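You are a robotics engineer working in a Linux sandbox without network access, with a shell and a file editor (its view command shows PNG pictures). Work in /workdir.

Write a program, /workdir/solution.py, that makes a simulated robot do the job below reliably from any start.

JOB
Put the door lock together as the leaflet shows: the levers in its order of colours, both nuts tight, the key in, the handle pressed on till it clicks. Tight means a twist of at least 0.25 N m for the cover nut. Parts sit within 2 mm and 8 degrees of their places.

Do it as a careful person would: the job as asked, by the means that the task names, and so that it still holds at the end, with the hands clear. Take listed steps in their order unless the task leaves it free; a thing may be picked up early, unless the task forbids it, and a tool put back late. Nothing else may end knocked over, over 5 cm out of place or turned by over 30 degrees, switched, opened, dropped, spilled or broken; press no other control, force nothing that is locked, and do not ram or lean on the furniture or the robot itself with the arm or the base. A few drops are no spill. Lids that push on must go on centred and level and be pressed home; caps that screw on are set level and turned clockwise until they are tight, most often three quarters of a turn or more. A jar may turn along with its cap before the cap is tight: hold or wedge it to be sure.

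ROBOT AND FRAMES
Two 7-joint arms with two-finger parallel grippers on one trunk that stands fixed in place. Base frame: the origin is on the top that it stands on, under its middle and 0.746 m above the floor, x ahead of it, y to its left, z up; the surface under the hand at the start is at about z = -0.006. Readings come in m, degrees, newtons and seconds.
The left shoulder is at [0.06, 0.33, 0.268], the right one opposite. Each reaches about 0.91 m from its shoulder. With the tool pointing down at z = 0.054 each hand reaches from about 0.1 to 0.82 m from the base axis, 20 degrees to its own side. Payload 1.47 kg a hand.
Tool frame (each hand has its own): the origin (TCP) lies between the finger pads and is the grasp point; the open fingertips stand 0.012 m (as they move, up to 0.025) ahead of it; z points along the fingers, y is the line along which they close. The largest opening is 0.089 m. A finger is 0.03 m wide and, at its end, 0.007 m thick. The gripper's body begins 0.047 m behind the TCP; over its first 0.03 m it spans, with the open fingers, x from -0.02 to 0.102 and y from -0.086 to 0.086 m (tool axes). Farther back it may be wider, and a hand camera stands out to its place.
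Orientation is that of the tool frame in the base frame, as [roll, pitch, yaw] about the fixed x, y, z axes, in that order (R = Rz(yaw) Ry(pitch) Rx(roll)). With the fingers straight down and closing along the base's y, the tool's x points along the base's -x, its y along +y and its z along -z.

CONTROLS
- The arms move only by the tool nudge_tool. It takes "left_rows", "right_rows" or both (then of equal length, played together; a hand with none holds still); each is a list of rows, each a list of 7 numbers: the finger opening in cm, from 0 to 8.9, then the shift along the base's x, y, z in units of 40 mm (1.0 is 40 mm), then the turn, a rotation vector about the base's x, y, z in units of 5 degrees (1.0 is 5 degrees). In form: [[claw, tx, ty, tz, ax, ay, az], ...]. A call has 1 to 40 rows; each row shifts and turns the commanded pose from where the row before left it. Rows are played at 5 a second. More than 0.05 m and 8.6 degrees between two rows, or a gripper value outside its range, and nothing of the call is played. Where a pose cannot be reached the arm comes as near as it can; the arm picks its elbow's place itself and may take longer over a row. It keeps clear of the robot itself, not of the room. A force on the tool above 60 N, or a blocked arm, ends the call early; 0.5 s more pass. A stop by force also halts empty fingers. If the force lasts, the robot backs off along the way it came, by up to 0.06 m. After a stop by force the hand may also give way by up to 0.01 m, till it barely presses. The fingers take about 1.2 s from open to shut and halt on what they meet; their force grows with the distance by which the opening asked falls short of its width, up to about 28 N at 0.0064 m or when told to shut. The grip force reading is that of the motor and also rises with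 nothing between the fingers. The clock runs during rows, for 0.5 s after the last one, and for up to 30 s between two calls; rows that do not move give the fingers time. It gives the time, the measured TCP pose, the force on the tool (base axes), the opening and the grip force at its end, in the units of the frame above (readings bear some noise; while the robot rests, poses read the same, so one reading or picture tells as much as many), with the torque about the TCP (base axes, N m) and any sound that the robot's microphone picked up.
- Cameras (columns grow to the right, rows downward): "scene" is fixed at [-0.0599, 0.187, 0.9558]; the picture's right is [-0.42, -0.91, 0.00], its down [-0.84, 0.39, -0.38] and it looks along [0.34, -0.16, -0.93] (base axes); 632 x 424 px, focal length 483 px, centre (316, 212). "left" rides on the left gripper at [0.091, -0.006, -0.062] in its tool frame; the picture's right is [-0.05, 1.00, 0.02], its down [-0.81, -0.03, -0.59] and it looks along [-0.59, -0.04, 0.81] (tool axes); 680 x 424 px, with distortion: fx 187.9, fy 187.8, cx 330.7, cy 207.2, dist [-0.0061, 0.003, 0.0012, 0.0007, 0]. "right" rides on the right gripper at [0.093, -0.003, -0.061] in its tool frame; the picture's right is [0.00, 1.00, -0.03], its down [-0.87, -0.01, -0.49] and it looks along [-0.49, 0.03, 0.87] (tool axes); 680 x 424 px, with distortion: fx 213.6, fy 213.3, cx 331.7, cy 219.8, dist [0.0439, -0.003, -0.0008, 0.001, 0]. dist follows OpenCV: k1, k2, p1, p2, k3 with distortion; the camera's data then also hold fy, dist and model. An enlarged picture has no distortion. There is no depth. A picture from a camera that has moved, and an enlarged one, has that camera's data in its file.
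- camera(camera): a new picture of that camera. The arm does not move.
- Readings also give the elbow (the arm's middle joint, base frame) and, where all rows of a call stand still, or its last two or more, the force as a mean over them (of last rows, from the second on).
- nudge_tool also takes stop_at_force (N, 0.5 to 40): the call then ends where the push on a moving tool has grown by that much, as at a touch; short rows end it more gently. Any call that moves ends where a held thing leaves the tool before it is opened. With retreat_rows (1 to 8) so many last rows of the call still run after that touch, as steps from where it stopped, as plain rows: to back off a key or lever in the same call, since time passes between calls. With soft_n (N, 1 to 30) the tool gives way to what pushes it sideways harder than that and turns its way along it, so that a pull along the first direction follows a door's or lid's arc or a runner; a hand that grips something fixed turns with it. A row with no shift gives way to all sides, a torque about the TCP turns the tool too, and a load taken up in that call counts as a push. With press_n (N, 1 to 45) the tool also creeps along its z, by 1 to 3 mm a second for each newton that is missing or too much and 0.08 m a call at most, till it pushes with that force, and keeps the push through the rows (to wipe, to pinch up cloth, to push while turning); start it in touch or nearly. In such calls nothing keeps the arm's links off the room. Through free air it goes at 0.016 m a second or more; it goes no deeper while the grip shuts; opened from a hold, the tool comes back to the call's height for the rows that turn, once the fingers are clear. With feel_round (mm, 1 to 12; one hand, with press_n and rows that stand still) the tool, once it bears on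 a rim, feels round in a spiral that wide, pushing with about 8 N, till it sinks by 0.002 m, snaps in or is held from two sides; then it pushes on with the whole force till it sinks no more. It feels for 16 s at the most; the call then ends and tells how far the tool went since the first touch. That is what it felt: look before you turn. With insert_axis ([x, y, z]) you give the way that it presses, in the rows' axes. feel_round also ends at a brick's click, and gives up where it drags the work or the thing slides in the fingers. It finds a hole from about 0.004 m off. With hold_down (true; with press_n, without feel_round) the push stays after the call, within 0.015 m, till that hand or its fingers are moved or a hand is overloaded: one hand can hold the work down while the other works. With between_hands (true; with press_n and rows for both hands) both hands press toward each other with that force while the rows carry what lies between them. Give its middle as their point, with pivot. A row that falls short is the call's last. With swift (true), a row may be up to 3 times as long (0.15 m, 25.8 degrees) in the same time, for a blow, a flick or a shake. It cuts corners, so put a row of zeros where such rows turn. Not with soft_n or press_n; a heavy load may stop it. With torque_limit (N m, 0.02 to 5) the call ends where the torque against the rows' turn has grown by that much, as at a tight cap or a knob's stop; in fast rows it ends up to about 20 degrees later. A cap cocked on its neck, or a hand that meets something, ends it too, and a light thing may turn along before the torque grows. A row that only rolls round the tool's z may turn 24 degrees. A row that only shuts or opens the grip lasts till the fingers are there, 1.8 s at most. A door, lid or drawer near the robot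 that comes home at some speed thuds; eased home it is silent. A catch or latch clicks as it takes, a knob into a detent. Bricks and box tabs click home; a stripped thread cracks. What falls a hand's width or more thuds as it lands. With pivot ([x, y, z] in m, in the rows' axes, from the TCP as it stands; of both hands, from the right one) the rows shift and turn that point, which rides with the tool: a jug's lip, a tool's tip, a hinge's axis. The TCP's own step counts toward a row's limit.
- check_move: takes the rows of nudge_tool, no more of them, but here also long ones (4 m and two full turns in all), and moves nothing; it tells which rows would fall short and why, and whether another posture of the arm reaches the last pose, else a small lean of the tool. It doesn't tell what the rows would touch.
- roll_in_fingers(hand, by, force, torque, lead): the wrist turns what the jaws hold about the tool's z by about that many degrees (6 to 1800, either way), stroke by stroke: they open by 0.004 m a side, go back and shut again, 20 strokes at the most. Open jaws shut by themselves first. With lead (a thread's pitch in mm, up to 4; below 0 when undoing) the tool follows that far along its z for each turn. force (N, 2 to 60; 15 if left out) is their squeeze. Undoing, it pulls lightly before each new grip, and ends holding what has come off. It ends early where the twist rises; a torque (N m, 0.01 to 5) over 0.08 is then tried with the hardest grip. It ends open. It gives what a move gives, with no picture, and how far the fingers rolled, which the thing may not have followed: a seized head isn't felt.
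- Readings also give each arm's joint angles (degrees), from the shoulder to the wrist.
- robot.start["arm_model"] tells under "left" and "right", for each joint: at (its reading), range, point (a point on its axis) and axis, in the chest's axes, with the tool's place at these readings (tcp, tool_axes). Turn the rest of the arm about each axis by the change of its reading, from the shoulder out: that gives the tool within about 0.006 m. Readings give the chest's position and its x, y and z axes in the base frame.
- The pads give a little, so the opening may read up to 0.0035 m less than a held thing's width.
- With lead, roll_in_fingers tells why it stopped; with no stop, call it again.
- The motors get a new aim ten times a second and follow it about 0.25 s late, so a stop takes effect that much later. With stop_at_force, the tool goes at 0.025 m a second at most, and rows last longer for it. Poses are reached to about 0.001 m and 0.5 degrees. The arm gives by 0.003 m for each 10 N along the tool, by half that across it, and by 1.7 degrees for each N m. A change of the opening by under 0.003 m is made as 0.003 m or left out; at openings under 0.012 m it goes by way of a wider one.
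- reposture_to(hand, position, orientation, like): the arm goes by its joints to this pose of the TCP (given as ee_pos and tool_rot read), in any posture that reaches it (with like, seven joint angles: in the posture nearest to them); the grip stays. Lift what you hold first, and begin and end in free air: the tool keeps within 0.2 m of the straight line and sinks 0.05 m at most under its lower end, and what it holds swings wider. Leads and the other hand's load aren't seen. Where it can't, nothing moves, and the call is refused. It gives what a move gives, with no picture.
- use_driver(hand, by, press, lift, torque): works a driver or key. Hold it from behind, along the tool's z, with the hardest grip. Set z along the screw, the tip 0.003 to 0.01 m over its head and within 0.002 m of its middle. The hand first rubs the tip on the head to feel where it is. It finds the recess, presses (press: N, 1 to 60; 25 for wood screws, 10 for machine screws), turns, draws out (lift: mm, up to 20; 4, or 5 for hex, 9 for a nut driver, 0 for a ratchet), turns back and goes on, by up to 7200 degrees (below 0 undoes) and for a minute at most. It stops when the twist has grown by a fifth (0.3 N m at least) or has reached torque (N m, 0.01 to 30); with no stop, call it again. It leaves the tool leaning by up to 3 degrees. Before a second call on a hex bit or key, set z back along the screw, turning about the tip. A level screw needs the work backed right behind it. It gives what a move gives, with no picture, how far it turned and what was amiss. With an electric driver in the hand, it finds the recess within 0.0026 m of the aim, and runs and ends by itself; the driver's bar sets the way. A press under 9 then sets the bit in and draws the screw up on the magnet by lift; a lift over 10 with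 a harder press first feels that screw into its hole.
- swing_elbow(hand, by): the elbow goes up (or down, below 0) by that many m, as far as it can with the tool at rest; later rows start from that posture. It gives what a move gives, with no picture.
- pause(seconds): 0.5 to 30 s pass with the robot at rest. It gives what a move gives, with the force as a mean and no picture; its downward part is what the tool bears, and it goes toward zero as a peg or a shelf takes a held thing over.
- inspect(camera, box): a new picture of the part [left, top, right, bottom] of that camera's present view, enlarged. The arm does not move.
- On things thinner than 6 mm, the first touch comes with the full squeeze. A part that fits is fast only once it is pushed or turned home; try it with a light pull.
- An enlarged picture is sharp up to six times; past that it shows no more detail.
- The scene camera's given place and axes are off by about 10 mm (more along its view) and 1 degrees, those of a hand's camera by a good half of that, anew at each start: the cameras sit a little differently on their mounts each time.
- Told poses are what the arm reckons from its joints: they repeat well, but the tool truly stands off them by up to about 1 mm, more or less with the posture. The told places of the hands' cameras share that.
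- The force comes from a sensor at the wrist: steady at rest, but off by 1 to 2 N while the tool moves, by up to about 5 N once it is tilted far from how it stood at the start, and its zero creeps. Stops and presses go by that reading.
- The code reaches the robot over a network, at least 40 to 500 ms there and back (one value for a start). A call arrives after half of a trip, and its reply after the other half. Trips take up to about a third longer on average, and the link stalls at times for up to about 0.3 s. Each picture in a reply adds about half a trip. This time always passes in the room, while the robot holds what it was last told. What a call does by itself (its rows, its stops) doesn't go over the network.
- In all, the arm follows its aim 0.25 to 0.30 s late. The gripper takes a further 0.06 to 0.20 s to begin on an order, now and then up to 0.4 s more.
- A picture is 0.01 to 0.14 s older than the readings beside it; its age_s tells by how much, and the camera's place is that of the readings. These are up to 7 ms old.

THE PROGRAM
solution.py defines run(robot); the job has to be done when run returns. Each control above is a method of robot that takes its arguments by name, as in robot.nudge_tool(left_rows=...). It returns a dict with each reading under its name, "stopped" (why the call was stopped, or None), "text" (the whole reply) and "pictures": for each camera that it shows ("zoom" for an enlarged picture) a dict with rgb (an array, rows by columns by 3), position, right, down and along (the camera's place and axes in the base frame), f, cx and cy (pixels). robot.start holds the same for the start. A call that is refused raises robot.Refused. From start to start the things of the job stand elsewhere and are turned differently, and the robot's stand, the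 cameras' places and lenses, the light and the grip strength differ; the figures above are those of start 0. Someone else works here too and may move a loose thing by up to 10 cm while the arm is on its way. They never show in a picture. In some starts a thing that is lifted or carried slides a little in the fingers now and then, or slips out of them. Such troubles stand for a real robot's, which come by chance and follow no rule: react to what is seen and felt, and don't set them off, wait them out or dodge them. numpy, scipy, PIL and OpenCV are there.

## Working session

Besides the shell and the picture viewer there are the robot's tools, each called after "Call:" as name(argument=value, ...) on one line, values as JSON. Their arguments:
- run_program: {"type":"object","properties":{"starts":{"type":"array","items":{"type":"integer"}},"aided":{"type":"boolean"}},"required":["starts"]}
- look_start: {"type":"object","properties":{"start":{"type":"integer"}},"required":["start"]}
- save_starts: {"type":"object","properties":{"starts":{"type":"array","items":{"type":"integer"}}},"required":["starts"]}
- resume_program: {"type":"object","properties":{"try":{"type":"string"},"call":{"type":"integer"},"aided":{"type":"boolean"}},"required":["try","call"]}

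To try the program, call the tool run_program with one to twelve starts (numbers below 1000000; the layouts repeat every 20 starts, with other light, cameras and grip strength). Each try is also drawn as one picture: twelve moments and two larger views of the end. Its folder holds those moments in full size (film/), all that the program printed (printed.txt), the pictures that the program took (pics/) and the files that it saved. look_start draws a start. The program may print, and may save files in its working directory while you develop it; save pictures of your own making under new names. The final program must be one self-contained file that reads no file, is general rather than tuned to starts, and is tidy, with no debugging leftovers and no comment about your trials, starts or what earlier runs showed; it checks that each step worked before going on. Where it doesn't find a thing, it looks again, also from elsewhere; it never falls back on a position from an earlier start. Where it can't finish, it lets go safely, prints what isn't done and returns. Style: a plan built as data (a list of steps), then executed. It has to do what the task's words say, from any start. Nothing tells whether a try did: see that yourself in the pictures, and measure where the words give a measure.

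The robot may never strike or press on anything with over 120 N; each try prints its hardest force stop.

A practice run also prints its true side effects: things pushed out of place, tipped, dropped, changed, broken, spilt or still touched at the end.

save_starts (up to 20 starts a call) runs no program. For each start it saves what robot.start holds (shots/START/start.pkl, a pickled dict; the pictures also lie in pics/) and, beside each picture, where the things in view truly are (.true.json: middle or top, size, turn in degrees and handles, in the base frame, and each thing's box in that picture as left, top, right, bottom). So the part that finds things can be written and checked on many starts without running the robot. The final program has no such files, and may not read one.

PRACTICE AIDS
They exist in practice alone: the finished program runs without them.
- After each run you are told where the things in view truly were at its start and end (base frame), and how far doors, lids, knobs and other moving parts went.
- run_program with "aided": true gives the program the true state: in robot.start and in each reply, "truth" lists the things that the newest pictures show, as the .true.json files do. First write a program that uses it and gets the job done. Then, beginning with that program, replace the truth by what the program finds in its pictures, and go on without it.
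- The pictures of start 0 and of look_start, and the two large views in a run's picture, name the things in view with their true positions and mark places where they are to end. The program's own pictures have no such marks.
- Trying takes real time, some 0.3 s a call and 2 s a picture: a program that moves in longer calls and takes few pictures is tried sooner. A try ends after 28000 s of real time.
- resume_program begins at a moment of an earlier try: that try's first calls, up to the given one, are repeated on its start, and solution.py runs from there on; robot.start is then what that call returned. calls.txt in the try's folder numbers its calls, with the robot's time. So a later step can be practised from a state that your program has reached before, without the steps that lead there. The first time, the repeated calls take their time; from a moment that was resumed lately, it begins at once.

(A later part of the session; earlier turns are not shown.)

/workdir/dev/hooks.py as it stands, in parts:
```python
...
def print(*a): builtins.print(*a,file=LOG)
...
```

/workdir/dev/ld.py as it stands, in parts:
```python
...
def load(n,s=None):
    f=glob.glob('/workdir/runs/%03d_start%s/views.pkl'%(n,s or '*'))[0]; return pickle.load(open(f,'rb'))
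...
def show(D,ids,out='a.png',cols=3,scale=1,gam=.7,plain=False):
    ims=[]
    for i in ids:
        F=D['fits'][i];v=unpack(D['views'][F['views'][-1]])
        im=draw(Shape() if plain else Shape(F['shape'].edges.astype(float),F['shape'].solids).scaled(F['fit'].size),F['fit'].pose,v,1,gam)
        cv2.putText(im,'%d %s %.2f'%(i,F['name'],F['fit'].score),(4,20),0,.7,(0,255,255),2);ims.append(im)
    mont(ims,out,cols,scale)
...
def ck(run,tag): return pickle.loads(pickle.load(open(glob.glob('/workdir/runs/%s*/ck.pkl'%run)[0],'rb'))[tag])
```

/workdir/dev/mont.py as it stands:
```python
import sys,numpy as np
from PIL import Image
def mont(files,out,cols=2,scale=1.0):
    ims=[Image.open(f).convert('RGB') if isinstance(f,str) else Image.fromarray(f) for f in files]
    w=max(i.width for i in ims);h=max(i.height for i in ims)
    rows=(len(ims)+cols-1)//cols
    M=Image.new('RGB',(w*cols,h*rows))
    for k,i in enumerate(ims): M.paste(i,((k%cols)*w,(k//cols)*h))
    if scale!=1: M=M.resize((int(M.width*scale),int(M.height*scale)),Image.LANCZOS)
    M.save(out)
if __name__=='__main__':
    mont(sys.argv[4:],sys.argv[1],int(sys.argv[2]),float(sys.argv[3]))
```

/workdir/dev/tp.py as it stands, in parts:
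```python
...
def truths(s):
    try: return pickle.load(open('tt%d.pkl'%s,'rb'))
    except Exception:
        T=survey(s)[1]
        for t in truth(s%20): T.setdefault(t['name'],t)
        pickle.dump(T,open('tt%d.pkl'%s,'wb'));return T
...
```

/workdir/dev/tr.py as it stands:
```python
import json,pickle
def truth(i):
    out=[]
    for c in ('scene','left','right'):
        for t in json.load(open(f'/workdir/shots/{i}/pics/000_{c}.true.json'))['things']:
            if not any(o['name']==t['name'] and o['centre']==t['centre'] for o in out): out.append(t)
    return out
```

```bash
cd /workdir; echo "### 44"; sed -n '/== set_in yellow/,/#200 /p' runs/031_start44/log.txt | cut -c1-210; echo "### 45"; sed -n '/== set_in key/,$p' runs/031_start45/log.txt | cut -c1-230 | grep -v -E "repos.*cl[0-9]+ +$"
```

```text
### 44
== set_in yellow lever call 172 cpu 43
   #173 t235 r repos [329.9 229.1 125.2] g30.0 F [0.6 0.1 0.2] [60. 35.  5. 86. -4. 60. -8.] cl99  
   #174 t236 r nudge [329.5 229.5 125.3] g38.0 F [0.4 0.3 0. ]  
      fit55 v75 yellow lever: 0.88 seen 211 [ 0.02 -0.12  0.12] [0.01 0.01 0.02] 
   #176 t238 r nudge [329.3 229.3  52.2] g38.0 F [ 0.2  0.2 -0.3]  
      fit56 v76 yellow lever: 0.84 seen 192 [ 0.15 -0.43 -0.19] [ 0.03 -0.07  0.05] 
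   #178 t239 r nudge [330.3 229.3  41. ] g38.0 F [0.1 0.2 0.5]  
   #179 t242 r nudge [330.1 229.1  34.4] g38.0 F [-0.2 -0.3  1.1] {'stop_at_force': 3} stopped in row 14 (right hand) TOUCH
   #180 t244 r nudge [330.1 229.3  35.3] g24.0 F [-0.4  0.8  2.5]  
   #181 t245 r nudge [329.9 229.4  63.6] g24.0 F [ 0.2  0.1 -0.4]  
   #182 t246 r nudge [330.1 228.6 120.1] g24.0 F [ 0.1 -0.1 -0.4]  
      fit57 v77 yellow lever: 0.84 seen 166 [-0.9  -0.12  0.21] [0.02 0.06 0.25] 
PRINT held [-0.9  -0.3  -0.03] [0.02 0.06 0.25]
   #184 t250 r repos [298.2 -26.9 124.6] g24.0 F [ 0.4  0.4 -0.4] [ 14.  -9.  38. 143.   8.  44. 132.] cl48  
      fit58 v78 yellow lever: 0.82 seen 162 [ 0.6  -0.01 -0.28] [-0.1  -3.82 -0.07] 
      fit59 v79 case: 0.67 seen 1272 [-0.03 -0.34  0.14] [0.01 0.   0.04] 
   #187 t252 r nudge [298.5 -28.4  60.6] g24.0 F [ 0.1 -0.2 -0.2]  
      fit60 v80 yellow lever: 0.86 seen 164 [-0.04 -0.11 -0.07] [-0.04  0.03 -0.18] 
      fit61 v81 case: 0.67 seen 1039 [ 0.15  0.11 -0.11] [ 0.   -0.   -0.06] 
   #190 t253 r nudge [298.5 -28.1  47.8] g24.0 F [0.2 0.2 0. ]  
PRINT depth [-0.47  0.18 18.53] [-0.08  0.22 -0.02]
   #191 t255 r nudge [298.7 -28.7  42.4] g0.0 F [0.1 0.4 0.6] {'stop_at_force': 4.0} stopped in row 7 (right hand): the held thing left the tool; the commanded pose is now the measured one
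PRINT depth [ 0.15  0.42 13.13] [-0.08  0.22 -0.12]
PRINT Trying again: the yellow lever is not in the fingers.
   #192 t257 r nudge [298.3 -28.1  69.2] g0.0 F [ 0.1  0.  -0.4]  
   #193 t258 r nudge [298.5 -28.6 120.9] g0.0 F [-0.3  0.2  0.2]  
   #194 t260 r repos [280.5  28.4 193.8] g0.0 F [ 0.3 -0.3  0. ] [ 60.   8.  10. 114. -22.  80. 140.] cl84  
   #195 t262 r nudge [280.4  28.3 193.4] g88.4 F [ 0.3 -0.2  0.1]  
   cand yellow lever 0.39(257,-137,167) 0.39(209,-126,-13) 0.33(183,-120,-13) 0.28(268,180,-16) 0.28(426,-110,-99)
   #200 t266 r repos [324.4 -42.7 464.6] g88.4 F [ 0.3 -0.4 -0.1] [ 30. -12.  33.  95. -30. 102. 109.] cl47  
### 45
== set_in key call 704 cpu 73
   #707 t953 l nudge [ 438.6 -178.2  173.3] g18.0 F [-0.4 -0.7 -0.1]  
      fit190 v180 key: 0.30 seen 83 [-1.58  0.06  0.01] [ 0.1  -1.54 -0.63] 
      fit191 v180 key: 0.41 seen 83 [-8.05  2.14  0.02] [-0.44  1.8  -0.73] 
      fit192 v180 key: 0.42 seen 85 [-0.05  0.03  0.01] [ 0.1  -3.22  0.7 ] 
   #709 t954 l nudge [ 439.2 -168.1  106.7] g18.0 F [-0.1 -1.   0.4]  
      fit193 v181 key: 0.63 seen 85 [ 1.02 -0.13 -0.05] [ 0.09 -1.26 -0.12] 
   #711 t955 l nudge [ 439.1 -167.    94.7] g18.0 F [-0.1 -0.7  0.1]  
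   #712 t957 l nudge [ 438.9 -167.5   70.4] g18.0 F [-0.4 -0.8  0.2] {'stop_at_force': 5} 
   #713 t959 l nudge [ 439.  -167.5   70.4] g4.0 F [-0.2 -0.9 -0.1]  
   #714 t960 l nudge [ 439.2 -167.   101.3] g4.0 F [ 0.  -0.8 -0.6]  
   #715 t961 l nudge [ 438.6 -167.2  164.2] g4.0 F [-0.3 -0.7 -0.2]  
      fit194 v182 key: 0.54 seen 63 [0.16 0.04 0.01] [ 0.04 -0.06 -0.16] 
      fit195 v182 key: 0.55 seen 64 [-0.03  0.08  0.14] [ 0.19  1.08 -0.97] 
      fit196 v182 key: 0.58 seen 50 [0.04 0.   0.02] [-0.05  0.08 -0.07] 
PRINT held [0.21 1.03 0.75] [ 1.17 -0.14 -1.04]
      fit197 v183 key: 0.62 seen 51 [ 0.07 -0.    0.02] [-0.05 -0.02 -0.02] 
      fit198 v184 case: 0.51 seen 636 [ 0.35 -0.46 -0.16] [-0.02  0.02 -0.15] 
      fit199 v184 case: 0.51 seen 643 [ 0.31 -0.5  -0.18] [-0.1   0.11 -0.12] 
      fit200 v184 case: 0.52 seen 636 [-0.01 -0.06  0.06] [-0.02  0.01  0.01] 
      fit201 v185 cover: 0.75 seen 328 [-0.45  0.61 -0.23] [-0.31 -0.08  0.72] 
   #721 t965 l nudge [281.8  35.  110.1] g4.0 F [ 0. -1.  0.]  
      fit202 v186 key: 0.55 seen 61 [ 0.44 -0.03 -0.01] [-0.07 -0.27 -0.05] 
      fit203 v186 key: 0.53 seen 51 [0.76 0.09 0.16] [-0.25 -0.13 -0.22] 
      fit204 v186 key: 0.55 seen 64 [0.04 0.04 0.02] [-0.03  0.02 -0.02] 
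      fit205 v187 case: 0.55 seen 572 [ 0.04  0.62 -0.44] [-0.   -0.   -0.07] 
      fit206 v188 cover: 0.69 seen 288 [ 0.05 -0.   -0.05] [0.04 0.03 0.08] 
   #725 t966 l nudge [283.4  35.3  97.5] g4.0 F [-0.3 -0.6 -0.3]  
PRINT depth [ 0.31  0.86 27.39] [ 0.08 -0.12  0.71]
   #726 t968 l nudge [284.   34.9  96.4] g4.0 F [-0.2 -0.7  0.7] {'stop_at_force': 4.0} stopped in row 4 (left hand) TOUCH
PRINT depth [ 0.82  1.48 26.29] [ 0.08 -0.22  0.61]
      fit207 v189 key: 0.52 seen 64 [-0.08 -0.01  0.02] [-0.09  0.07 -0.07] 
      fit208 v189 key: 0.55 seen 64 [1.03 0.05 0.04] [-0.24 -0.43 -0.23] 
      fit209 v189 key: 0.55 seen 65 [0.04 0.   0.01] [ 0.    0.01 -0.03] 
   #728 t973 l nudge [285.3  35.1  72.7] g4.0 F [-0.5 -0.8  0.7] {'press_n': 5, 'insert_axis': [0, 0, -1], 'feel_round': 3} the left tool went since the first touch: [0.0008, 0.0004, -0.0109] stopped in row 1 (left hand): it sank 
      fit210 v190 key: 0.39 seen 65 [-0.66  0.09  0.04] [ 0.05  0.48 -0.03] 
      fit211 v190 key: 0.41 seen 59 [-0.69  0.04  0.05] [0.61 0.73 0.68] 
      fit212 v190 key: 0.42 seen 65 [-0.03 -0.01  0.01] [0.02 0.02 0.06] 
PRINT depth [0.92 2.06 2.15] [-0.14 -0.5   1.24]
   #730 t975 l nudge [285.5  35.1  72.6] g10.0 F [-0.4 -0.8  0.2]  
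   #731 t976 l nudge [286.   34.7  88. ] g10.0 F [-0.2 -0.6  0. ]  
   #732 t977 l nudge [285.8  35.2  98.2] g10.0 F [-0.3 -0.8 -0.1]  
   #733 t978 l nudge [285.6  35.3 118.1] g10.0 F [-0.2 -0.5 -0.3]  
      fit213 v191 case: 0.53 seen 594 [ 0.48 -1.93  0.13] [-0.02  0.01 -0.04] 
      fit214 v191 case: 0.54 seen 591 [ 0.5  -2.02  0.19] [-0.07  0.12  0.05] 
      fit215 v191 case: 0.54 seen 588 [-0.   -0.02  0.02] [-0.01  0.01 -0.01] 
      fit216 v192 key: 0.61 seen 57 [ 0.5  -0.25 -0.  ] [ 0.12 -0.32  1.81] 
PRINT FITTED key [ 0.7  -0.17 -0.  ] [ 0.12 -0.32  1.81]
== set_in spindle call 735 cpu 74
   #737 t983 l nudge [ 428.1 -127.3  164.1] g20.8 F [-0.4 -0.5  0.1]  
      fit217 v193 spindle: 0.53 seen 55 [ 1.12  2.05 -0.07] [-0.29  0.51 -1.38] 
      fit218 v193 spindle: 0.54 seen 41 [-3.89  2.81  0.24] [ 0.15 -1.36 -2.46] 
      fit219 v193 spindle: 0.57 seen 53 [ 0.01 -0.08  0.01] [-0.11  0.01 -0.41] 
   #739 t984 l nudge [ 427.3 -121.5   90.6] g20.8 F [-0.2 -0.8  0.3]  
      fit220 v194 spindle: 0.51 seen 67 [-0.07 -0.13  0.06] [-0.59 -0.66 -0.12] 
      fit221 v194 spindle: 0.56 seen 60 [ 0.2  -0.21 -0.04] [-0.77 -1.08 -0.64] 
      fit222 v194 spindle: 0.55 seen 46 [ 0.07  0.07 -0.  ] [ 0.16 -0.1  -0.1 ] 
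   #741 t985 l nudge [ 427.4 -120.    78.7] g20.8 F [-0.3 -0.9  0. ]  
   #742 t987 l nudge [ 427.3 -119.5   62.3] g20.8 F [-0.4 -0.9  0.3] {'stop_at_force': 5} 
   #743 t988 l nudge [ 427.  -119.8   62.3] g8.0 F [-0.8 -0.9  0. ]  
   #744 t990 l nudge [ 427.3 -120.1   95. ] g7.6 F [-0.4 -0.7 -1.9]  
   #745 t991 l nudge [ 427.1 -119.5  158.7] g7.6 F [-0.2 -1.  -2.4]  
      fit223 v195 spindle: 0.56 seen 50 [-0.09 -0.33 -0.05] [-0.11  0.21 -0.07] 
PRINT held [-0.25 -0.41  0.16] [-0.11  0.21 -0.07]
      fit224 v196 spindle: 0.61 seen 50 [ 0.21 -0.04 -0.03] [ 0.06 -0.16 -0.  ] 
      fit225 v197 case: 0.34 seen 582 [-0.39  2.54  0.19] [ 0.02  0.   -0.1 ] 
      fit226 v197 case: 0.35 seen 583 [-0.82  2.82  0.92] [ 0.3  -0.    0.07] 
      fit227 v197 case: 0.35 seen 583 [-0.09  0.12  0.16] [ 0.04 -0.    0.03] 
PRINT Trying again: the case is not where it should be.
   #755 t1004 r nudge [271.2  91.8 209.5] g88.8 F [ 0.3 -0.3  0.8]  
   cand case 0.21(314,54,-91) 0.18(201,173,32) 0.17(313,51,89) 0.16(209,176,-145) 0.16(210,175,35)
PRINT Trying again: the case is not to be found.
   cand case 0.21(314,54,-91) 0.19(212,180,32) 0.18(198,171,32) 0.17(313,51,89) 0.16(214,181,-146)
PRINT Trying again: the case is not to be found.
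   cand case 0.21(314,54,-91) 0.18(208,175,32) 0.18(200,170,32) 0.17(208,175,-148) 0.15(277,123,168)
PRINT Trying again: the case is not to be found.
   #770 t1018 r repos [271.2  91.8 209.5] g88.8 F [ 0.4 -0.4  0.9] [ 70.  15.   2. 101. -19.  83. 132.] cl90  heard: thud, thud
   cand case 0.21(314,54,-91) 0.21(210,191,-148) 0.20(212,180,32) 0.19(209,191,31) 0.17(283,73,-132)
PRINT Stopped: the case is not to be found. Not done: set_in spindle, set_in rose, set_in handle, press_home handle
```

```bash
cd /workdir && echo "### 60"; sed -n '/== set_in spring/,/#175 /p' runs/031_start60/log.txt | cut -c1-190 | grep -v -E "repos.*cl[0-9]+ +$"; head -40 runs/031_start60/log.txt | grep -E "fit|cand  " | cut -c1-150
```

```text
### 60
== set_in spring call 98 cpu 41
   #104 t144 l nudge [ 367.2 -272.4  121.7] g40.0 F [ 0.   0.1 -0.2]  
      fit22 v48 spring: 0.53 seen 345 [-2.09 -2.97 -0.26] [ 0.   -0.02 -0.84] 
      fit23 v48 spring: 0.61 seen 347 [-2.16 -3.32 -1.88] [ 0.09 -0.68 -0.36] 
      fit24 v48 spring: 0.50 seen 346 [ 0.08 -2.28 -0.26] [ 0.   -0.01  0.17] 
   #106 t145 l nudge [ 364.8 -270.4   64.5] g40.0 F [ 0.1 -0.2  0.2]  
      fit25 v49 spring: 0.50 seen 339 [-1.34 -0.92  0.01] [ 0.   -0.06  0.28] 
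      fit26 v49 spring: 0.63 seen 339 [ 0.93  0.89 -3.65] [-0.03  0.9  -2.01] 
      fit27 v49 spring: 0.63 seen 338 [-0.01 -0.27 -0.13] [-0.    0.1  -0.03] 
   #108 t146 l nudge [ 365.5 -271.6   48.7] g40.0 F [-0.2 -0.1 -0.7]  
   #109 t148 l nudge [ 365.4 -271.4   40.4] g40.0 F [-0.2  0.5  0.8] {'stop_at_force': 5} stopped in row 4 (left hand) TOUCH
PRINT Trying again: the fingers met something beside the spring.
   #110 t149 l nudge [ 365.3 -271.6   66.7] g40.0 F [-0.2 -0.2 -0.5]  
   #111 t150 l nudge [ 364.7 -271.4  119.4] g40.0 F [ 0.   0.1 -0.7]  
      fit28 v50 spring: 0.56 seen 343 [-1.46 -1.56 -0.12] [ 0.01 -0.05  1.42] 
   #114 t154 l nudge [ 365.8 -270.8   63.1] g40.0 F [-0.1  0.5  0.1]  
      fit29 v51 spring: 0.61 seen 343 [ 0.01  0.   -0.56] [ 0.   -0.04 -0.03] 
   #116 t155 l nudge [ 365.8 -270.2   50.6] g40.0 F [-0.2  0.5  0. ]  
   #117 t156 l nudge [ 366.  -270.8   44.1] g40.0 F [-0.3  0.7  0.5] {'stop_at_force': 5} stopped in row 4 (left hand) TOUCH
PRINT Trying again: the fingers met something beside the spring.
   #118 t158 l nudge [ 365.7 -270.    70.5] g40.0 F [-0.4  0.7 -0.6]  
   #119 t159 l nudge [ 366.  -270.7  124.1] g40.0 F [-0.4  0.4 -0.6]  
      fit30 v52 spring: 0.60 seen 341 [ 0.04 -0.12 -0.5 ] [ 0.   -0.04 -0.83] 
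   #122 t162 l nudge [ 364.  -270.    58.9] g40.0 F [-0.1  0.2 -0.3]  
      fit31 v53 spring: 0.66 seen 340 [1.33 0.23 0.04] [-0.    0.02 -0.15] 
   #124 t163 l nudge [ 363.4 -271.4   47.2] g40.0 F [-0.3 -0.2 -0.3]  
   #125 t164 l nudge [ 364.1 -271.7   40.4] g40.0 F [0.  0.2 0.2] {'stop_at_force': 5} stopped in row 4 (left hand) TOUCH
PRINT Trying again: the fingers met something beside the spring.
   #126 t166 l nudge [ 363.6 -271.2   67.5] g40.0 F [-0.1 -0.1 -0.4]  
   #127 t167 l nudge [ 363.6 -270.9  119.1] g40.0 F [-0.1  0.  -1. ]  
      fit32 v54 spring: 0.59 seen 341 [ 1.77  1.57 -0.35] [ 0.   -0.01 -0.94] 
   #130 t170 l nudge [ 364.4 -273.1   58.5] g40.0 F [-0.1 -0.1 -0.2]  
      fit33 v55 spring: 0.55 seen 342 [-0.36  0.35  0.24] [-0.    0.   -0.16] 
      fit34 v55 spring: 0.58 seen 342 [-1.93 -0.01  0.01] [-0.02  0.42 -0.34] 
      fit35 v55 spring: 0.56 seen 342 [-0.06  0.34 -0.07] [-0.    0.07 -0.02] 
   #132 t171 l nudge [ 365.4 -271.2   45.8] g40.0 F [ 0.   0.  -0.6]  
   #133 t172 l nudge [ 365.2 -271.3   40.2] g40.0 F [-0.2  0.3  0.3] {'stop_at_force': 5} stopped in row 4 (left hand) TOUCH
PRINT Trying again: the fingers met something beside the spring.
   #134 t174 l nudge [ 365.3 -271.7   66.7] g40.0 F [-0.1  0.1 -0.6]  
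   #135 t175 l nudge [ 365.6 -271.1  120.6] g40.0 F [-0.1 -0.2 -0.5]  
      fit36 v56 spring: 0.53 seen 342 [-0.03  2.46 -0.28] [-0.    0.08 -0.77] 
      fit37 v56 spring: 0.60 seen 341 [ 0.14  0.35 -1.13] [-0.03  0.66  0.38] 
      fit38 v56 spring: 0.62 seen 342 [-1.36 -1.2  -0.21] [ 0.    0.01 -0.04] 
   #138 t178 l nudge [ 364.8 -270.8   57.8] g40.0 F [ 0.1  0.  -0.5]  
      fit39 v57 spring: 0.54 seen 340 [1.35 0.43 0.09] [-0.    0.04 -0.04] 
      fit40 v57 spring: 0.65 seen 338 [-1.25 -1.29  2.46] [-0.02 -0.07  1.27] 
      fit41 v57 spring: 0.65 seen 337 [ 0.03 -0.03  0.15] [-0.    0.    0.19] 
   #140 t179 l nudge [ 363.7 -268.9   49. ] g40.0 F [-0.3  0.1 -0.4]  
   #141 t180 l nudge [ 363.9 -268.9   40. ] g40.0 F [-1.   0.9  3.7] {'stop_at_force': 5} 
   #142 t182 l nudge [ 365.3 -269.1   41.3] g26.8 F [-0.6  2.6  6.2]  
   #143 t183 l nudge [ 364.1 -268.3   66.3] g26.8 F [-0.4  0.4 -0.4]  
   #144 t184 l nudge [ 364.1 -268.5  124.4] g26.8 F [ 0.  -0.4 -0.9]  
      fit42 v58 spring: 0.66 seen 310 [ 0.26 -1.14  0.02] [-0.11  0.03 -0.27] 
PRINT held [-0.    0.26 -3.77] [-0.03 -0.11 -0.27]
      fit43 v59 spring: 0.68 seen 310 [ 0.17 -1.18 -0.01] [-0.08  0.04 -0.2 ] 
      fit44 v60 case: 0.72 seen 1524 [ 0.47 -0.27  0.19] [-0.04 -0.06 -0.  ] 
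   #149 t189 l nudge [293.7 -26.2  62.2] g26.8 F [ 0.1 -0.1 -0.2]  
      fit45 v61 spring: 0.61 seen 310 [ 0.24 -1.2   0.05] [-0.03  0.01 -0.05] 
      fit46 v62 case: 0.69 seen 1436 [0.28 0.11 0.03] [-0.04 -0.04 -0.03] 
   #152 t190 l nudge [294.1 -26.4  51. ] g26.8 F [ 0.  -0.3 -0.3]  
PRINT depth [ 0.02 -0.11 17.15] [-0.05 -0.19  0.05]
   #153 t193 l nudge [293.5 -26.2  42. ] g26.8 F [-0.3  0.2 -0.4] {'stop_at_force': 4.0} 
   #154 t194 l nudge [293.5 -26.1  41.9] g32.0 F [-0.1  0.2 -0.3]  
   #155 t196 l nudge [293.8 -26.4  67.2] g32.0 F [-0.4 -0.2 -0.1]  
   #156 t197 l nudge [294.  -25.8 119.2] g32.0 F [-0.1  0.  -0.3]  
      fit47 v63 case: 0.69 seen 1653 [-0.19 -0.27  0.32] [-0.01 -0.03  0.  ] 
      fit48 v64 spring: 0.55 seen 343 [-1.67 -0.42  0.03] [ 0.   -0.   -1.24] 
      fit49 v64 spring: 0.54 seen 342 [-1.32  1.08  0.12] [0.02 0.46 0.14] 
      fit50 v64 spring: 0.52 seen 342 [-0.11  0.45  0.04] [ 0.    0.03 -0.47] 
PRINT FITTED spring [-1.67 -0.42  0.03] [ 0.   -0.   -1.24]
== set_in dead bolt call 158 cpu 45
   #160 t202 l nudge [374.3 -13.4 129.3] g46.0 F [-0.2  0.2  0. ]  
      fit51 v65 dead bolt: 0.76 seen 345 [-0.57  0.13  0.96] [-0.12  0.26 -0.02] 
   #162 t204 l nudge [374.2 -13.7  53.5] g46.0 F [ 0.  -0.3 -0.4]  
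      fit52 v66 dead bolt: 0.81 seen 320 [ 0.07  0.14 -0.15] [-0.12 -0.15  0.16] 
   #164 t205 l nudge [374.5 -13.   41.2] g46.0 F [ 0.2 -0.1 -0.2]  
   #165 t207 l nudge [374.9 -13.6  28.1] g46.0 F [-0.1 -0.2  0.6] {'stop_at_force': 5} stopped in row 6 (left hand) TOUCH
PRINT Trying again: the fingers met something beside the dead bolt.
   #166 t208 l nudge [374.5 -13.2  58. ] g46.0 F [-0.1  0.  -0.4]  
   #167 t210 l nudge [374.8 -12.8 119.2] g46.0 F [ 0.2 -0.1 -0.8]  
      fit53 v67 dead bolt: 0.77 seen 344 [-0.12  0.16  0.25] [-0.03  0.09 -0.15] 
   #170 t212 l nudge [374.  -12.8  53.4] g46.0 F [-0.1  0.3 -0.2]  
      fit54 v68 dead bolt: 0.81 seen 323 [ 0.44 -0.22 -0.1 ] [-0.05 -0.11  0.14] 
   #172 t213 l nudge [373.9 -14.3  42. ] g46.0 F [-0.2 -0.1 -0.3]  
   #173 t215 l nudge [374.5 -14.   28.2] g46.0 F [ 0.  -0.1  0.3] {'stop_at_force': 5} stopped in row 6 (left hand) TOUCH
PRINT Trying again: the fingers met something beside the dead bolt.
   #174 t217 l nudge [374.5 -13.9  58.5] g46.0 F [-0.1 -0.1 -0.3]  
   #175 t218 l nudge [374.1 -13.8 119. ] g46.0 F [-0.2  0.  -0.4]  
   cand  0.70(247,-12,-49) 0.36(247,-12,130) 0.20(371,462,18) 0.20(171,-207,-5) 0.18(170,-209,174)
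      fit0 v16 gauge: 0.69 seen 1318 [-0.83  0.85 -0.08] [ 0.16  0.19 -0.14] 
      fit1 v17 gauge: 0.68 seen 1311 [ 0.11  0.1  -0.07] [ 0.09 -0.02  0.01] 
      fit2 v18 gauge: 0.67 seen 1303 [-0.15 -0.48 -0.07] [ 0.04 -0.03 -0.03] 
      fit3 v19 gauge: 0.68 seen 1283 [ 0.09 -0.09  0.1 ] [0.03 0.01 0.02] 
```

```bash
cd /workdir/dev && export OMP_NUM_THREADS=1 && python3 - <<'E'
from ld import *
D=load(31,45);show(D,[190,193,194,200,206,212,217,220,227],cols=3,scale=.8)
E
```

```text
(no output)
```

View /workdir/dev/a.png

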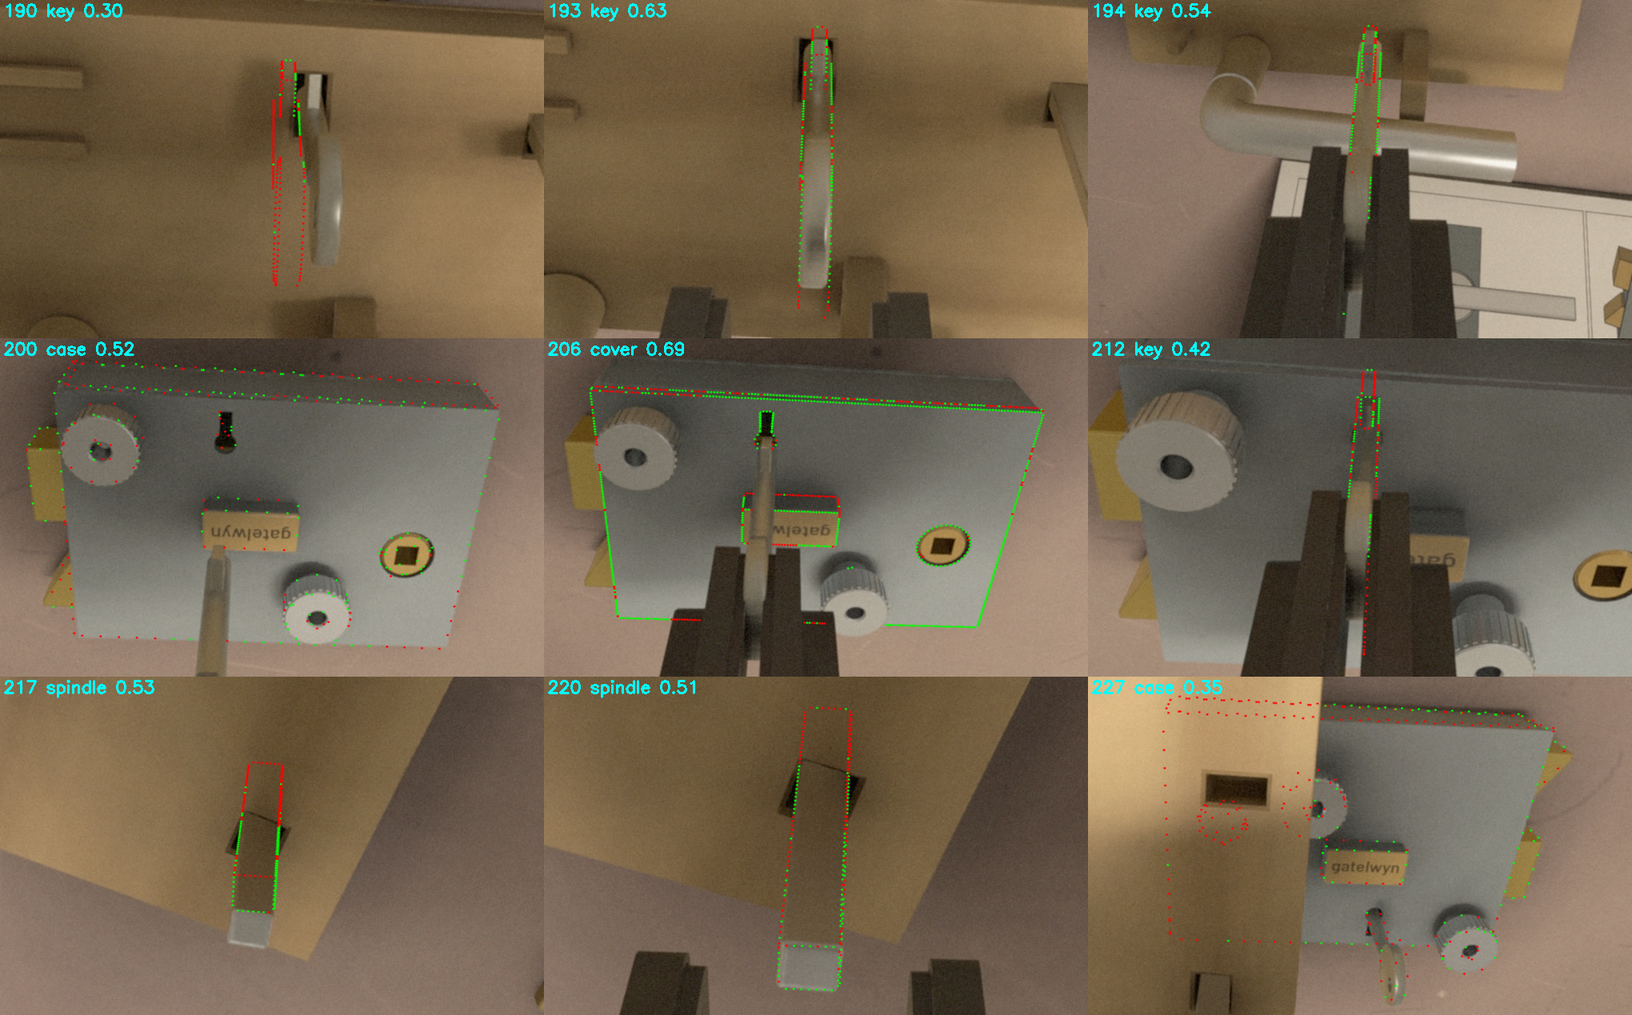

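```bash
cd /workdir/dev && export OMP_NUM_THREADS=1
python3 - <<'E'
from tp import *
for r,s in [(28,x) for x in (40,41,42,43)]+[(31,x) for x in (44,45,46,47,60)]:
    b=ck('%03d_start%d'%(r,s),'set_in latch bolt')['bench'];T=truths(20+s%20)['lock case']
    print(s,'size %.3f vs %.3f table %.1f vs %.1f'%(b.size,T['size'][0]/.145,b.room.table,T['foot_top_z'][0]*1000))
D=load(31,60);show(D,[22,25,27,51,52],cols=3,scale=.8)
a=cv2.imread('a.png');f=sorted(glob.glob('../runs/031_start60/film/*'));print(f)
im=cv2.resize(cv2.imread(f[10]),(a.shape[1]//3,a.shape[0]//2));a[-im.shape[0]:,-im.shape[1]:]=im;cv2.imwrite('a.png',a)
E
grep -h -E "^PRINT held|^== " ../runs/031_start60/log.txt | head; grep -E "#(16[0-5]|159) " ../runs/031_start60/log.txt; grep -E "^(16[0-6]) " ../runs/031_start60/calls.txt
```

```text
40 size 0.987 vs 0.986 table -6.9 vs -6.0
41 size 1.004 vs 1.007 table -7.7 vs -8.0
42 size 0.998 vs 1.007 table 0.7 vs 0.0
43 size 1.002 vs 1.007 table 0.5 vs -1.0
44 size 1.019 vs 1.021 table -5.0 vs -6.0
45 size 0.982 vs 0.986 table -7.4 vs -8.0
46 size 0.974 vs 0.979 table -3.3 vs -5.0
47 size 0.994 vs 1.000 table -0.1 vs -1.0
60 size 0.984 vs 0.986 table -6.1 vs -6.0
['../runs/031_start60/film/00_0s.png', '../runs/031_start60/film/01_20s.png', '../runs/031_start60/film/02_33s.png', '../runs/031_start60/film/03_68s.png', '../runs/031_start60/film/04_85s.png', '../runs/031_start60/film/05_101s.png', '../runs/031_start60/film/06_122s.png', '../runs/031_start60/film/07_137s.png', '../runs/031_start60/film/08_162s.png', '../runs/031_start60/film/09_191s.png', '../runs/031_start60/film/10_212s.png', '../runs/031_start60/film/11_243s.png']
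== set_in latch bolt call 47 cpu 39
PRINT held [0.01 0.13 0.01] [ 0.15  0.14 -0.34]
== set_in follower call 71 cpu 40
PRINT held [0.76 0.09 0.19] [ 0.09 -0.28  0.07]
== set_in spring call 98 cpu 41
PRINT held [-0.    0.26 -3.77] [-0.03 -0.11 -0.27]
== set_in dead bolt call 158 cpu 45
   #159 t201 l repos [374.2 -13.4 129.3] g32.0 F [ 0.   0.1 -0.1] [-36.   7. -11. 126.   2.  47. -44.] cl110  
   #160 t202 l nudge [374.3 -13.4 129.3] g46.0 F [-0.2  0.2  0. ]  
   #162 t204 l nudge [374.2 -13.7  53.5] g46.0 F [ 0.  -0.3 -0.4]  
   #164 t205 l nudge [374.5 -13.   41.2] g46.0 F [ 0.2 -0.1 -0.2]  
   #165 t207 l nudge [374.9 -13.6  28.1] g46.0 F [-0.1 -0.2  0.6] {'stop_at_force': 5} stopped in row 6 (left hand) TOUCH
160 202.4 s nudge_tool
161 202.5 s inspect
162 204.0 s nudge_tool
163 204.0 s inspect
164 204.9 s nudge_tool
165 207.0 s nudge_tool
166 208.4 s nudge_tool
```

View /workdir/dev/a.png

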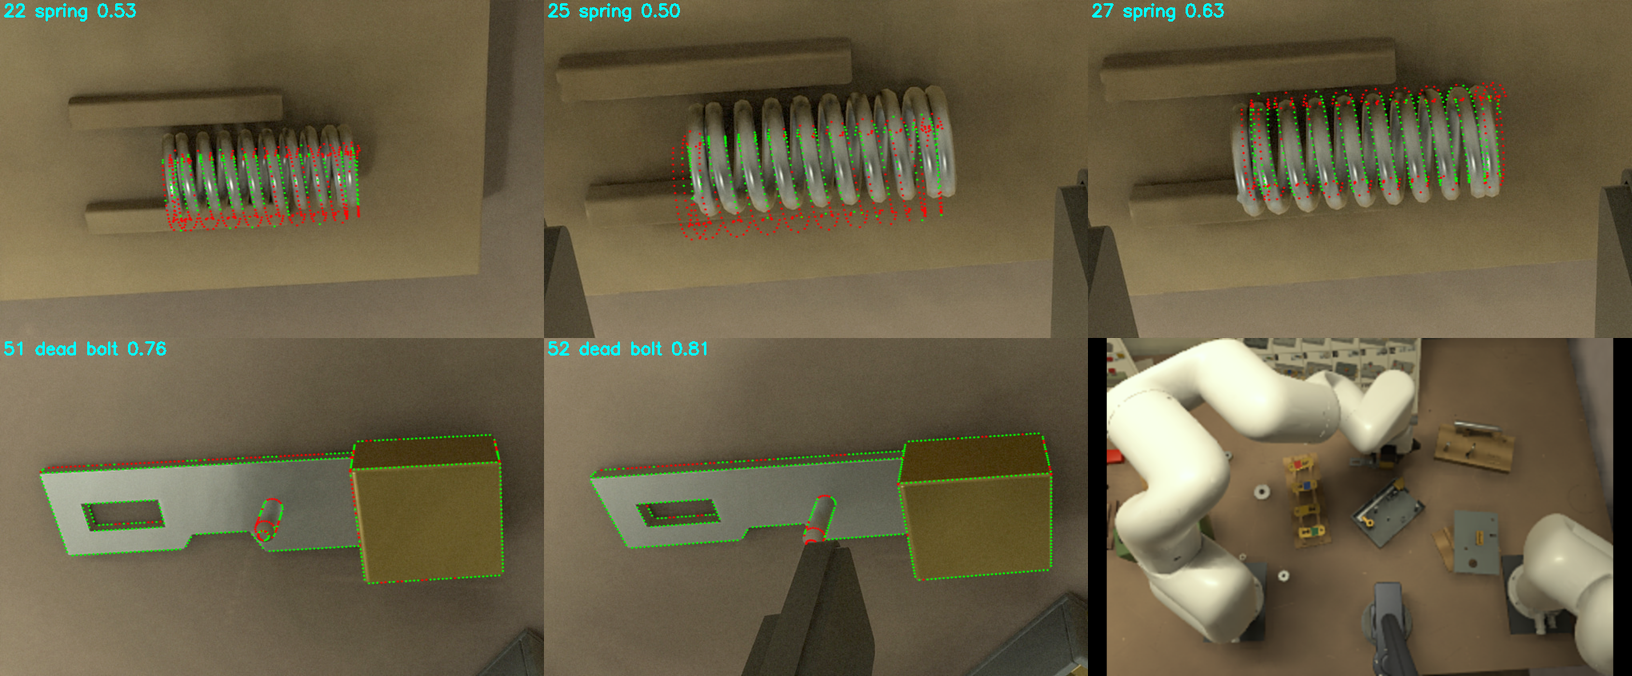

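```bash
cd /workdir && echo "### 46"; sed -n '/== set_in latch/,/== set_in dead/p' runs/031_start46/log.txt | cut -c1-200 | grep -v -E "repos.*cl[0-9]+ +$|nudge.*\] +$"; sed -n '/== set_in spacer/,/#274 /p' runs/031_start46/log.txt | cut -c1-130;  echo "### 55"; grep -v -E "repos|nudge" runs/031_start55/log.txt | cut -c1-150 | head -8
```

```text
### 46
== set_in latch bolt call 48 cpu 39
      fit4 v30 latch bolt: 0.71 seen 222 [1.71 1.09 0.52] [-0.01 -0.1   0.18] 
      fit5 v31 latch bolt: 0.71 seen 223 [ 0.16 -0.66  0.13] [ 0.11 -0.17 -0.18] 
   #55 t100 l nudge [382.4 -87.8  31.9] g42.0 F [-0.1  0.1 -0.2] {'stop_at_force': 5} 
      fit6 v32 latch bolt: 0.75 seen 214 [ 0.74  0.1  -0.16] [ 0.04  0.06 -0.27] 
PRINT held [ 0.11 -0.66  0.44] [ 0.06 -0.04 -0.27]
      fit7 v33 latch bolt: 0.76 seen 214 [ 0.05  0.11 -0.01] [-0.08  0.23  0.06] 
      fit8 v34 case: 0.74 seen 1499 [ 0.49  0.55 -0.01] [-0.04 -0.01  0.  ] 
      fit9 v35 latch bolt: 0.76 seen 214 [ 0.09 -0.16  0.08] [ 0.14 -0.07 -0.12] 
      fit10 v36 case: 0.71 seen 1415 [ 0.16 -0.5  -0.16] [-0.02 -0.03  0.02] 
PRINT depth [ 0.38  0.17 24.3 ] [-0.11 -0.27 -0.29]
   #67 t114 l nudge [287.8 -85.2  56.8] g29.3 F [-0.1  0.3  0.1] {'stop_at_force': 4.0} stopped in row 5 (left hand) TOUCH
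PRINT depth [ 0.86  0.47 23.1 ] [-0.11 -0.27 -0.29]
      fit11 v37 latch bolt: 0.70 seen 214 [0.02 0.01 0.04] [0.04 0.04 0.03] 
   #69 t120 l nudge [288.5 -85.8  34.8] g29.3 F [-0.4  0.6  0.4] {'press_n': 5, 'insert_axis': [0, 0, -1], 'feel_round': 3} the left tool went since the first touch: [0.0011, 0.0, -0.0219] stopped in 
      fit12 v38 latch bolt: 0.67 seen 214 [-0.03  0.05  0.09] [-0.08  0.47  0.16] 
PRINT depth [1.11 1.26 1.4 ] [0.59 0.   0.47]
      fit13 v39 case: 0.69 seen 1569 [0.92 2.08 0.3 ] [-0.04  0.01  0.46] 
      fit14 v40 latch bolt: 0.70 seen 202 [ 0.14 -0.09  0.13] [0.03 0.15 0.6 ] 
PRINT FITTED latch bolt [0.11 0.37 0.01] [0.03 0.15 0.6 ]
== set_in follower call 76 cpu 39
      fit15 v41 follower: 0.86 seen 240 [-0.86 -0.61 -0.34] [-0.06  0.08  1.24] 
      fit16 v42 follower: 0.81 seen 233 [ 0.04 -0.12 -0.42] [-0.04  0.02  0.11] 
   #87 t147 r nudge [487.2 204.9  35.9] g30.8 F [0.1 0.3 0.1] {'stop_at_force': 5} 
      fit17 v43 follower: 0.77 seen 186 [-0.26  0.03 -0.13] [-0.1   0.36 -0.05] 
PRINT held [-0.36  0.01  0.16] [-0.1   0.36 -0.05]
      fit18 v44 follower: 0.61 seen 177 [-0.13 -0.02 -0.29] [-0.03  0.09  0.18] 
      fit19 v45 case: 0.73 seen 1435 [-0.73 -0.18 -0.63] [0.01 0.01 0.02] 
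      fit20 v46 follower: 0.59 seen 178 [-0.13 -0.01 -0.17] [-0.02 -0.08  0.11] 
      fit21 v47 case: 0.71 seen 1375 [ 0.33 -0.12 -0.35] [ 0.01  0.02 -0.  ] 
PRINT depth [ 0.44 -0.27 23.72] [-0.27  0.07 -0.11]
   #99 t169 r nudge [240.5  25.3  45.4] g17.7 F [0.  0.1 0.3] {'stop_at_force': 4.0} stopped in row 21 (right hand) TOUCH
PRINT depth [-0.26  0.31  6.02] [-0.17  0.07 -0.11]
      fit22 v48 follower: 0.66 seen 178 [-0.1   0.02 -0.08] [ 0.08 -0.02  0.09] 
   #101 t176 r nudge [244.5  28.5  38.7] g17.7 F [-0.2 -0.3  0.5] {'press_n': 5, 'insert_axis': [0, 0, -1], 'feel_round': 3} the right tool went since the first touch: [0.0035, 0.0025, -0.0066] stoppe
      fit23 v49 follower: 0.60 seen 184 [-0.43 -0.04  0.15] [0.04 0.51 0.23] 
PRINT depth [-3.18  4.78 -0.99] [-0.11  0.61  0.29]
      fit24 v50 case: 0.67 seen 1433 [-2.05  3.11  0.21] [-0.01  0.   -1.34] 
      fit25 v51 follower: 0.77 seen 221 [-1.44  0.4   0.06] [-0.03  0.17  7.73] 
PRINT FITTED follower [-0.49  0.46  0.06] [-0.03  0.17  7.73]
== set_in spring call 108 cpu 41
      fit26 v52 spring: 0.59 seen 342 [ 0.5  -1.26 -0.31] [ 0.   -0.02  0.37] 
      fit27 v53 spring: 0.63 seen 341 [-0.15 -0.78 -0.47] [-0.   -0.04 -0.11] 
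   #120 t205 l nudge [ 326.7 -261.6   43.2] g39.5 F [-0.3  0.1  0.3] {'stop_at_force': 5} 
      fit28 v54 spring: 0.67 seen 335 [-0.45  0.09 -0.29] [ 0.05  0.05 -0.3 ] 
PRINT held [ 0.   -0.45 -0.88] [-0.05  0.05 -0.3 ]
      fit29 v55 spring: 0.67 seen 340 [-1.11 -0.06 -0.5 ] [-0.07 -0.07 -0.28] 
      fit30 v56 case: 0.64 seen 1429 [ 1.01 -0.92  0.9 ] [-0.   -0.02 -0.05] 
      fit31 v57 spring: 0.69 seen 340 [-0.51 -0.12 -0.4 ] [-0.04 -0.01 -0.02] 
      fit32 v58 case: 0.63 seen 1163 [-0.05  0.15 -0.33] [-0.01 -0.01  0.01] 
PRINT depth [-0.22 -0.   16.1 ] [ 0.02 -0.03 -0.26]
   #132 t224 l nudge [282.1 -56.6  45.1] g26.4 F [-0.5  0.4  0.3] {'stop_at_force': 4.0} stopped in row 9 (left hand) TOUCH
PRINT depth [ 0.43  0.18 10.7 ] [ 0.02 -0.03 -0.26]
      fit33 v59 case: 0.62 seen 1583 [-0.07 -0.06 -0.09] [ 0.   -0.01 -0.02] 
      fit34 v60 spring: 0.44 seen 341 [-1.88 -0.18 -0.01] [ 0.   -0.   -0.29] 
      fit35 v60 spring: 0.44 seen 343 [-2.08 -3.29  0.26] [ 0.02 -0.21  0.24] 
      fit36 v60 spring: 0.45 seen 342 [0.69 0.06 0.01] [ 0.    0.01 -1.06] 
PRINT FITTED spring [-1.39 -3.22  0.27] [ 0.02 -0.21 -0.82]
== set_in dead bolt call 137 cpu 42
== set_in spacer call 260 cpu 46
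   #261 t423 r repos [ 220.1 -331.4  578.5] g29.3 F [ 0.1 -0.4 -0.2] [-38. -35.  19.  80.  -0. 135.   1.] cl83  
   #262 t426 l repos [346.  167.7 658. ] g37.6 F [-0.4  0.5  0.2] [ 15. -33.  -4.  93. -53. 100.  35.] cl128  
   #263 REFUSED the robot refused reposture_to: it found no way there; nothing moved
   #264 t428 l repos [371.4 144.1 714.8] g37.6 F [-0.5  0.6  0.6] [-14. -38.   8. 106. -63.  70.  42.] cl128  
   #265 t429 l repos [421.6 146.3 698.7] g37.6 F [-0.4  0.6  0.7] [-41. -43.  19. 119. -73.  40.  50.] cl128  
   #266 REFUSED the robot refused reposture_to: it found no way there; nothing moved
   #267 t432 l repos [467.8 175.1 400.1] g37.6 F [0.  0.  0.5] [ -66.  -49.   29.  145. -104.  -12.   70.] cl128  
   #268 REFUSED the robot refused reposture_to: it found no way there; nothing moved
   #269 t434 l repos [352.2 209.1 215.2] g37.6 F [-0.4 -0.4  0.1] [ -77.  -52.   34.  157. -124.  -38.   84.] cl112  
   #270 REFUSED the robot refused reposture_to: it found no way there; nothing moved
   #271 t436 l repos [264.  246.1 154.5] g37.6 F [-0.6  0.2 -0.2] [ -82.  -53.   36.  164. -135.  -50.   91.] cl67  
   #272 REFUSED the robot refused reposture_to: it found no way there; nothing moved
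PRINT Trying again: the robot refused reposture_to: it found no way there; nothing moved.
   #273 REFUSED the robot refused reposture_to: it found no way there; nothing moved
   #274 t439 l repos [217.7 270.6 135.7] g37.6 F [-0.4  0.4  0.1] [ -84.  -53.   37.  166. -141.  -56.  112.] cl41  
### 55
   cand  0.48(268,-41,-98) 0.36(269,-40,81) 0.24(284,-225,70) 0.21(283,-224,-109) 0.20(292,141,-1)
      fit0 v16 gauge: 0.45 seen 1451 [ 0.26  0.91 -3.96] [ 0.04 -0.58  0.3 ] 
      fit1 v17 gauge: 0.72 seen 1463 [-1.2  -1.06 -4.12] [ 0.35  0.63 -0.32] 
      fit2 v18 gauge: 0.71 seen 1456 [-0.03 -0.42  0.56] [ 0.01  0.13 -0.03] 
      fit3 v19 gauge: 0.71 seen 1447 [ 0.21 -0.06  0.1 ] [ 0.05  0.04 -0.04] 
PRINT Trying again: the leaflet's colours cannot be read.
   cand  0.67(268,-41,-98) 0.35(268,-39,81) 0.27(281,-225,70) 0.22(284,-223,-109) 0.22(367,456,179)
      fit4 v38 gauge: 0.73 seen 1457 [-1.43  0.07  2.41] [ 0.38  0.1  -0.15] 
```

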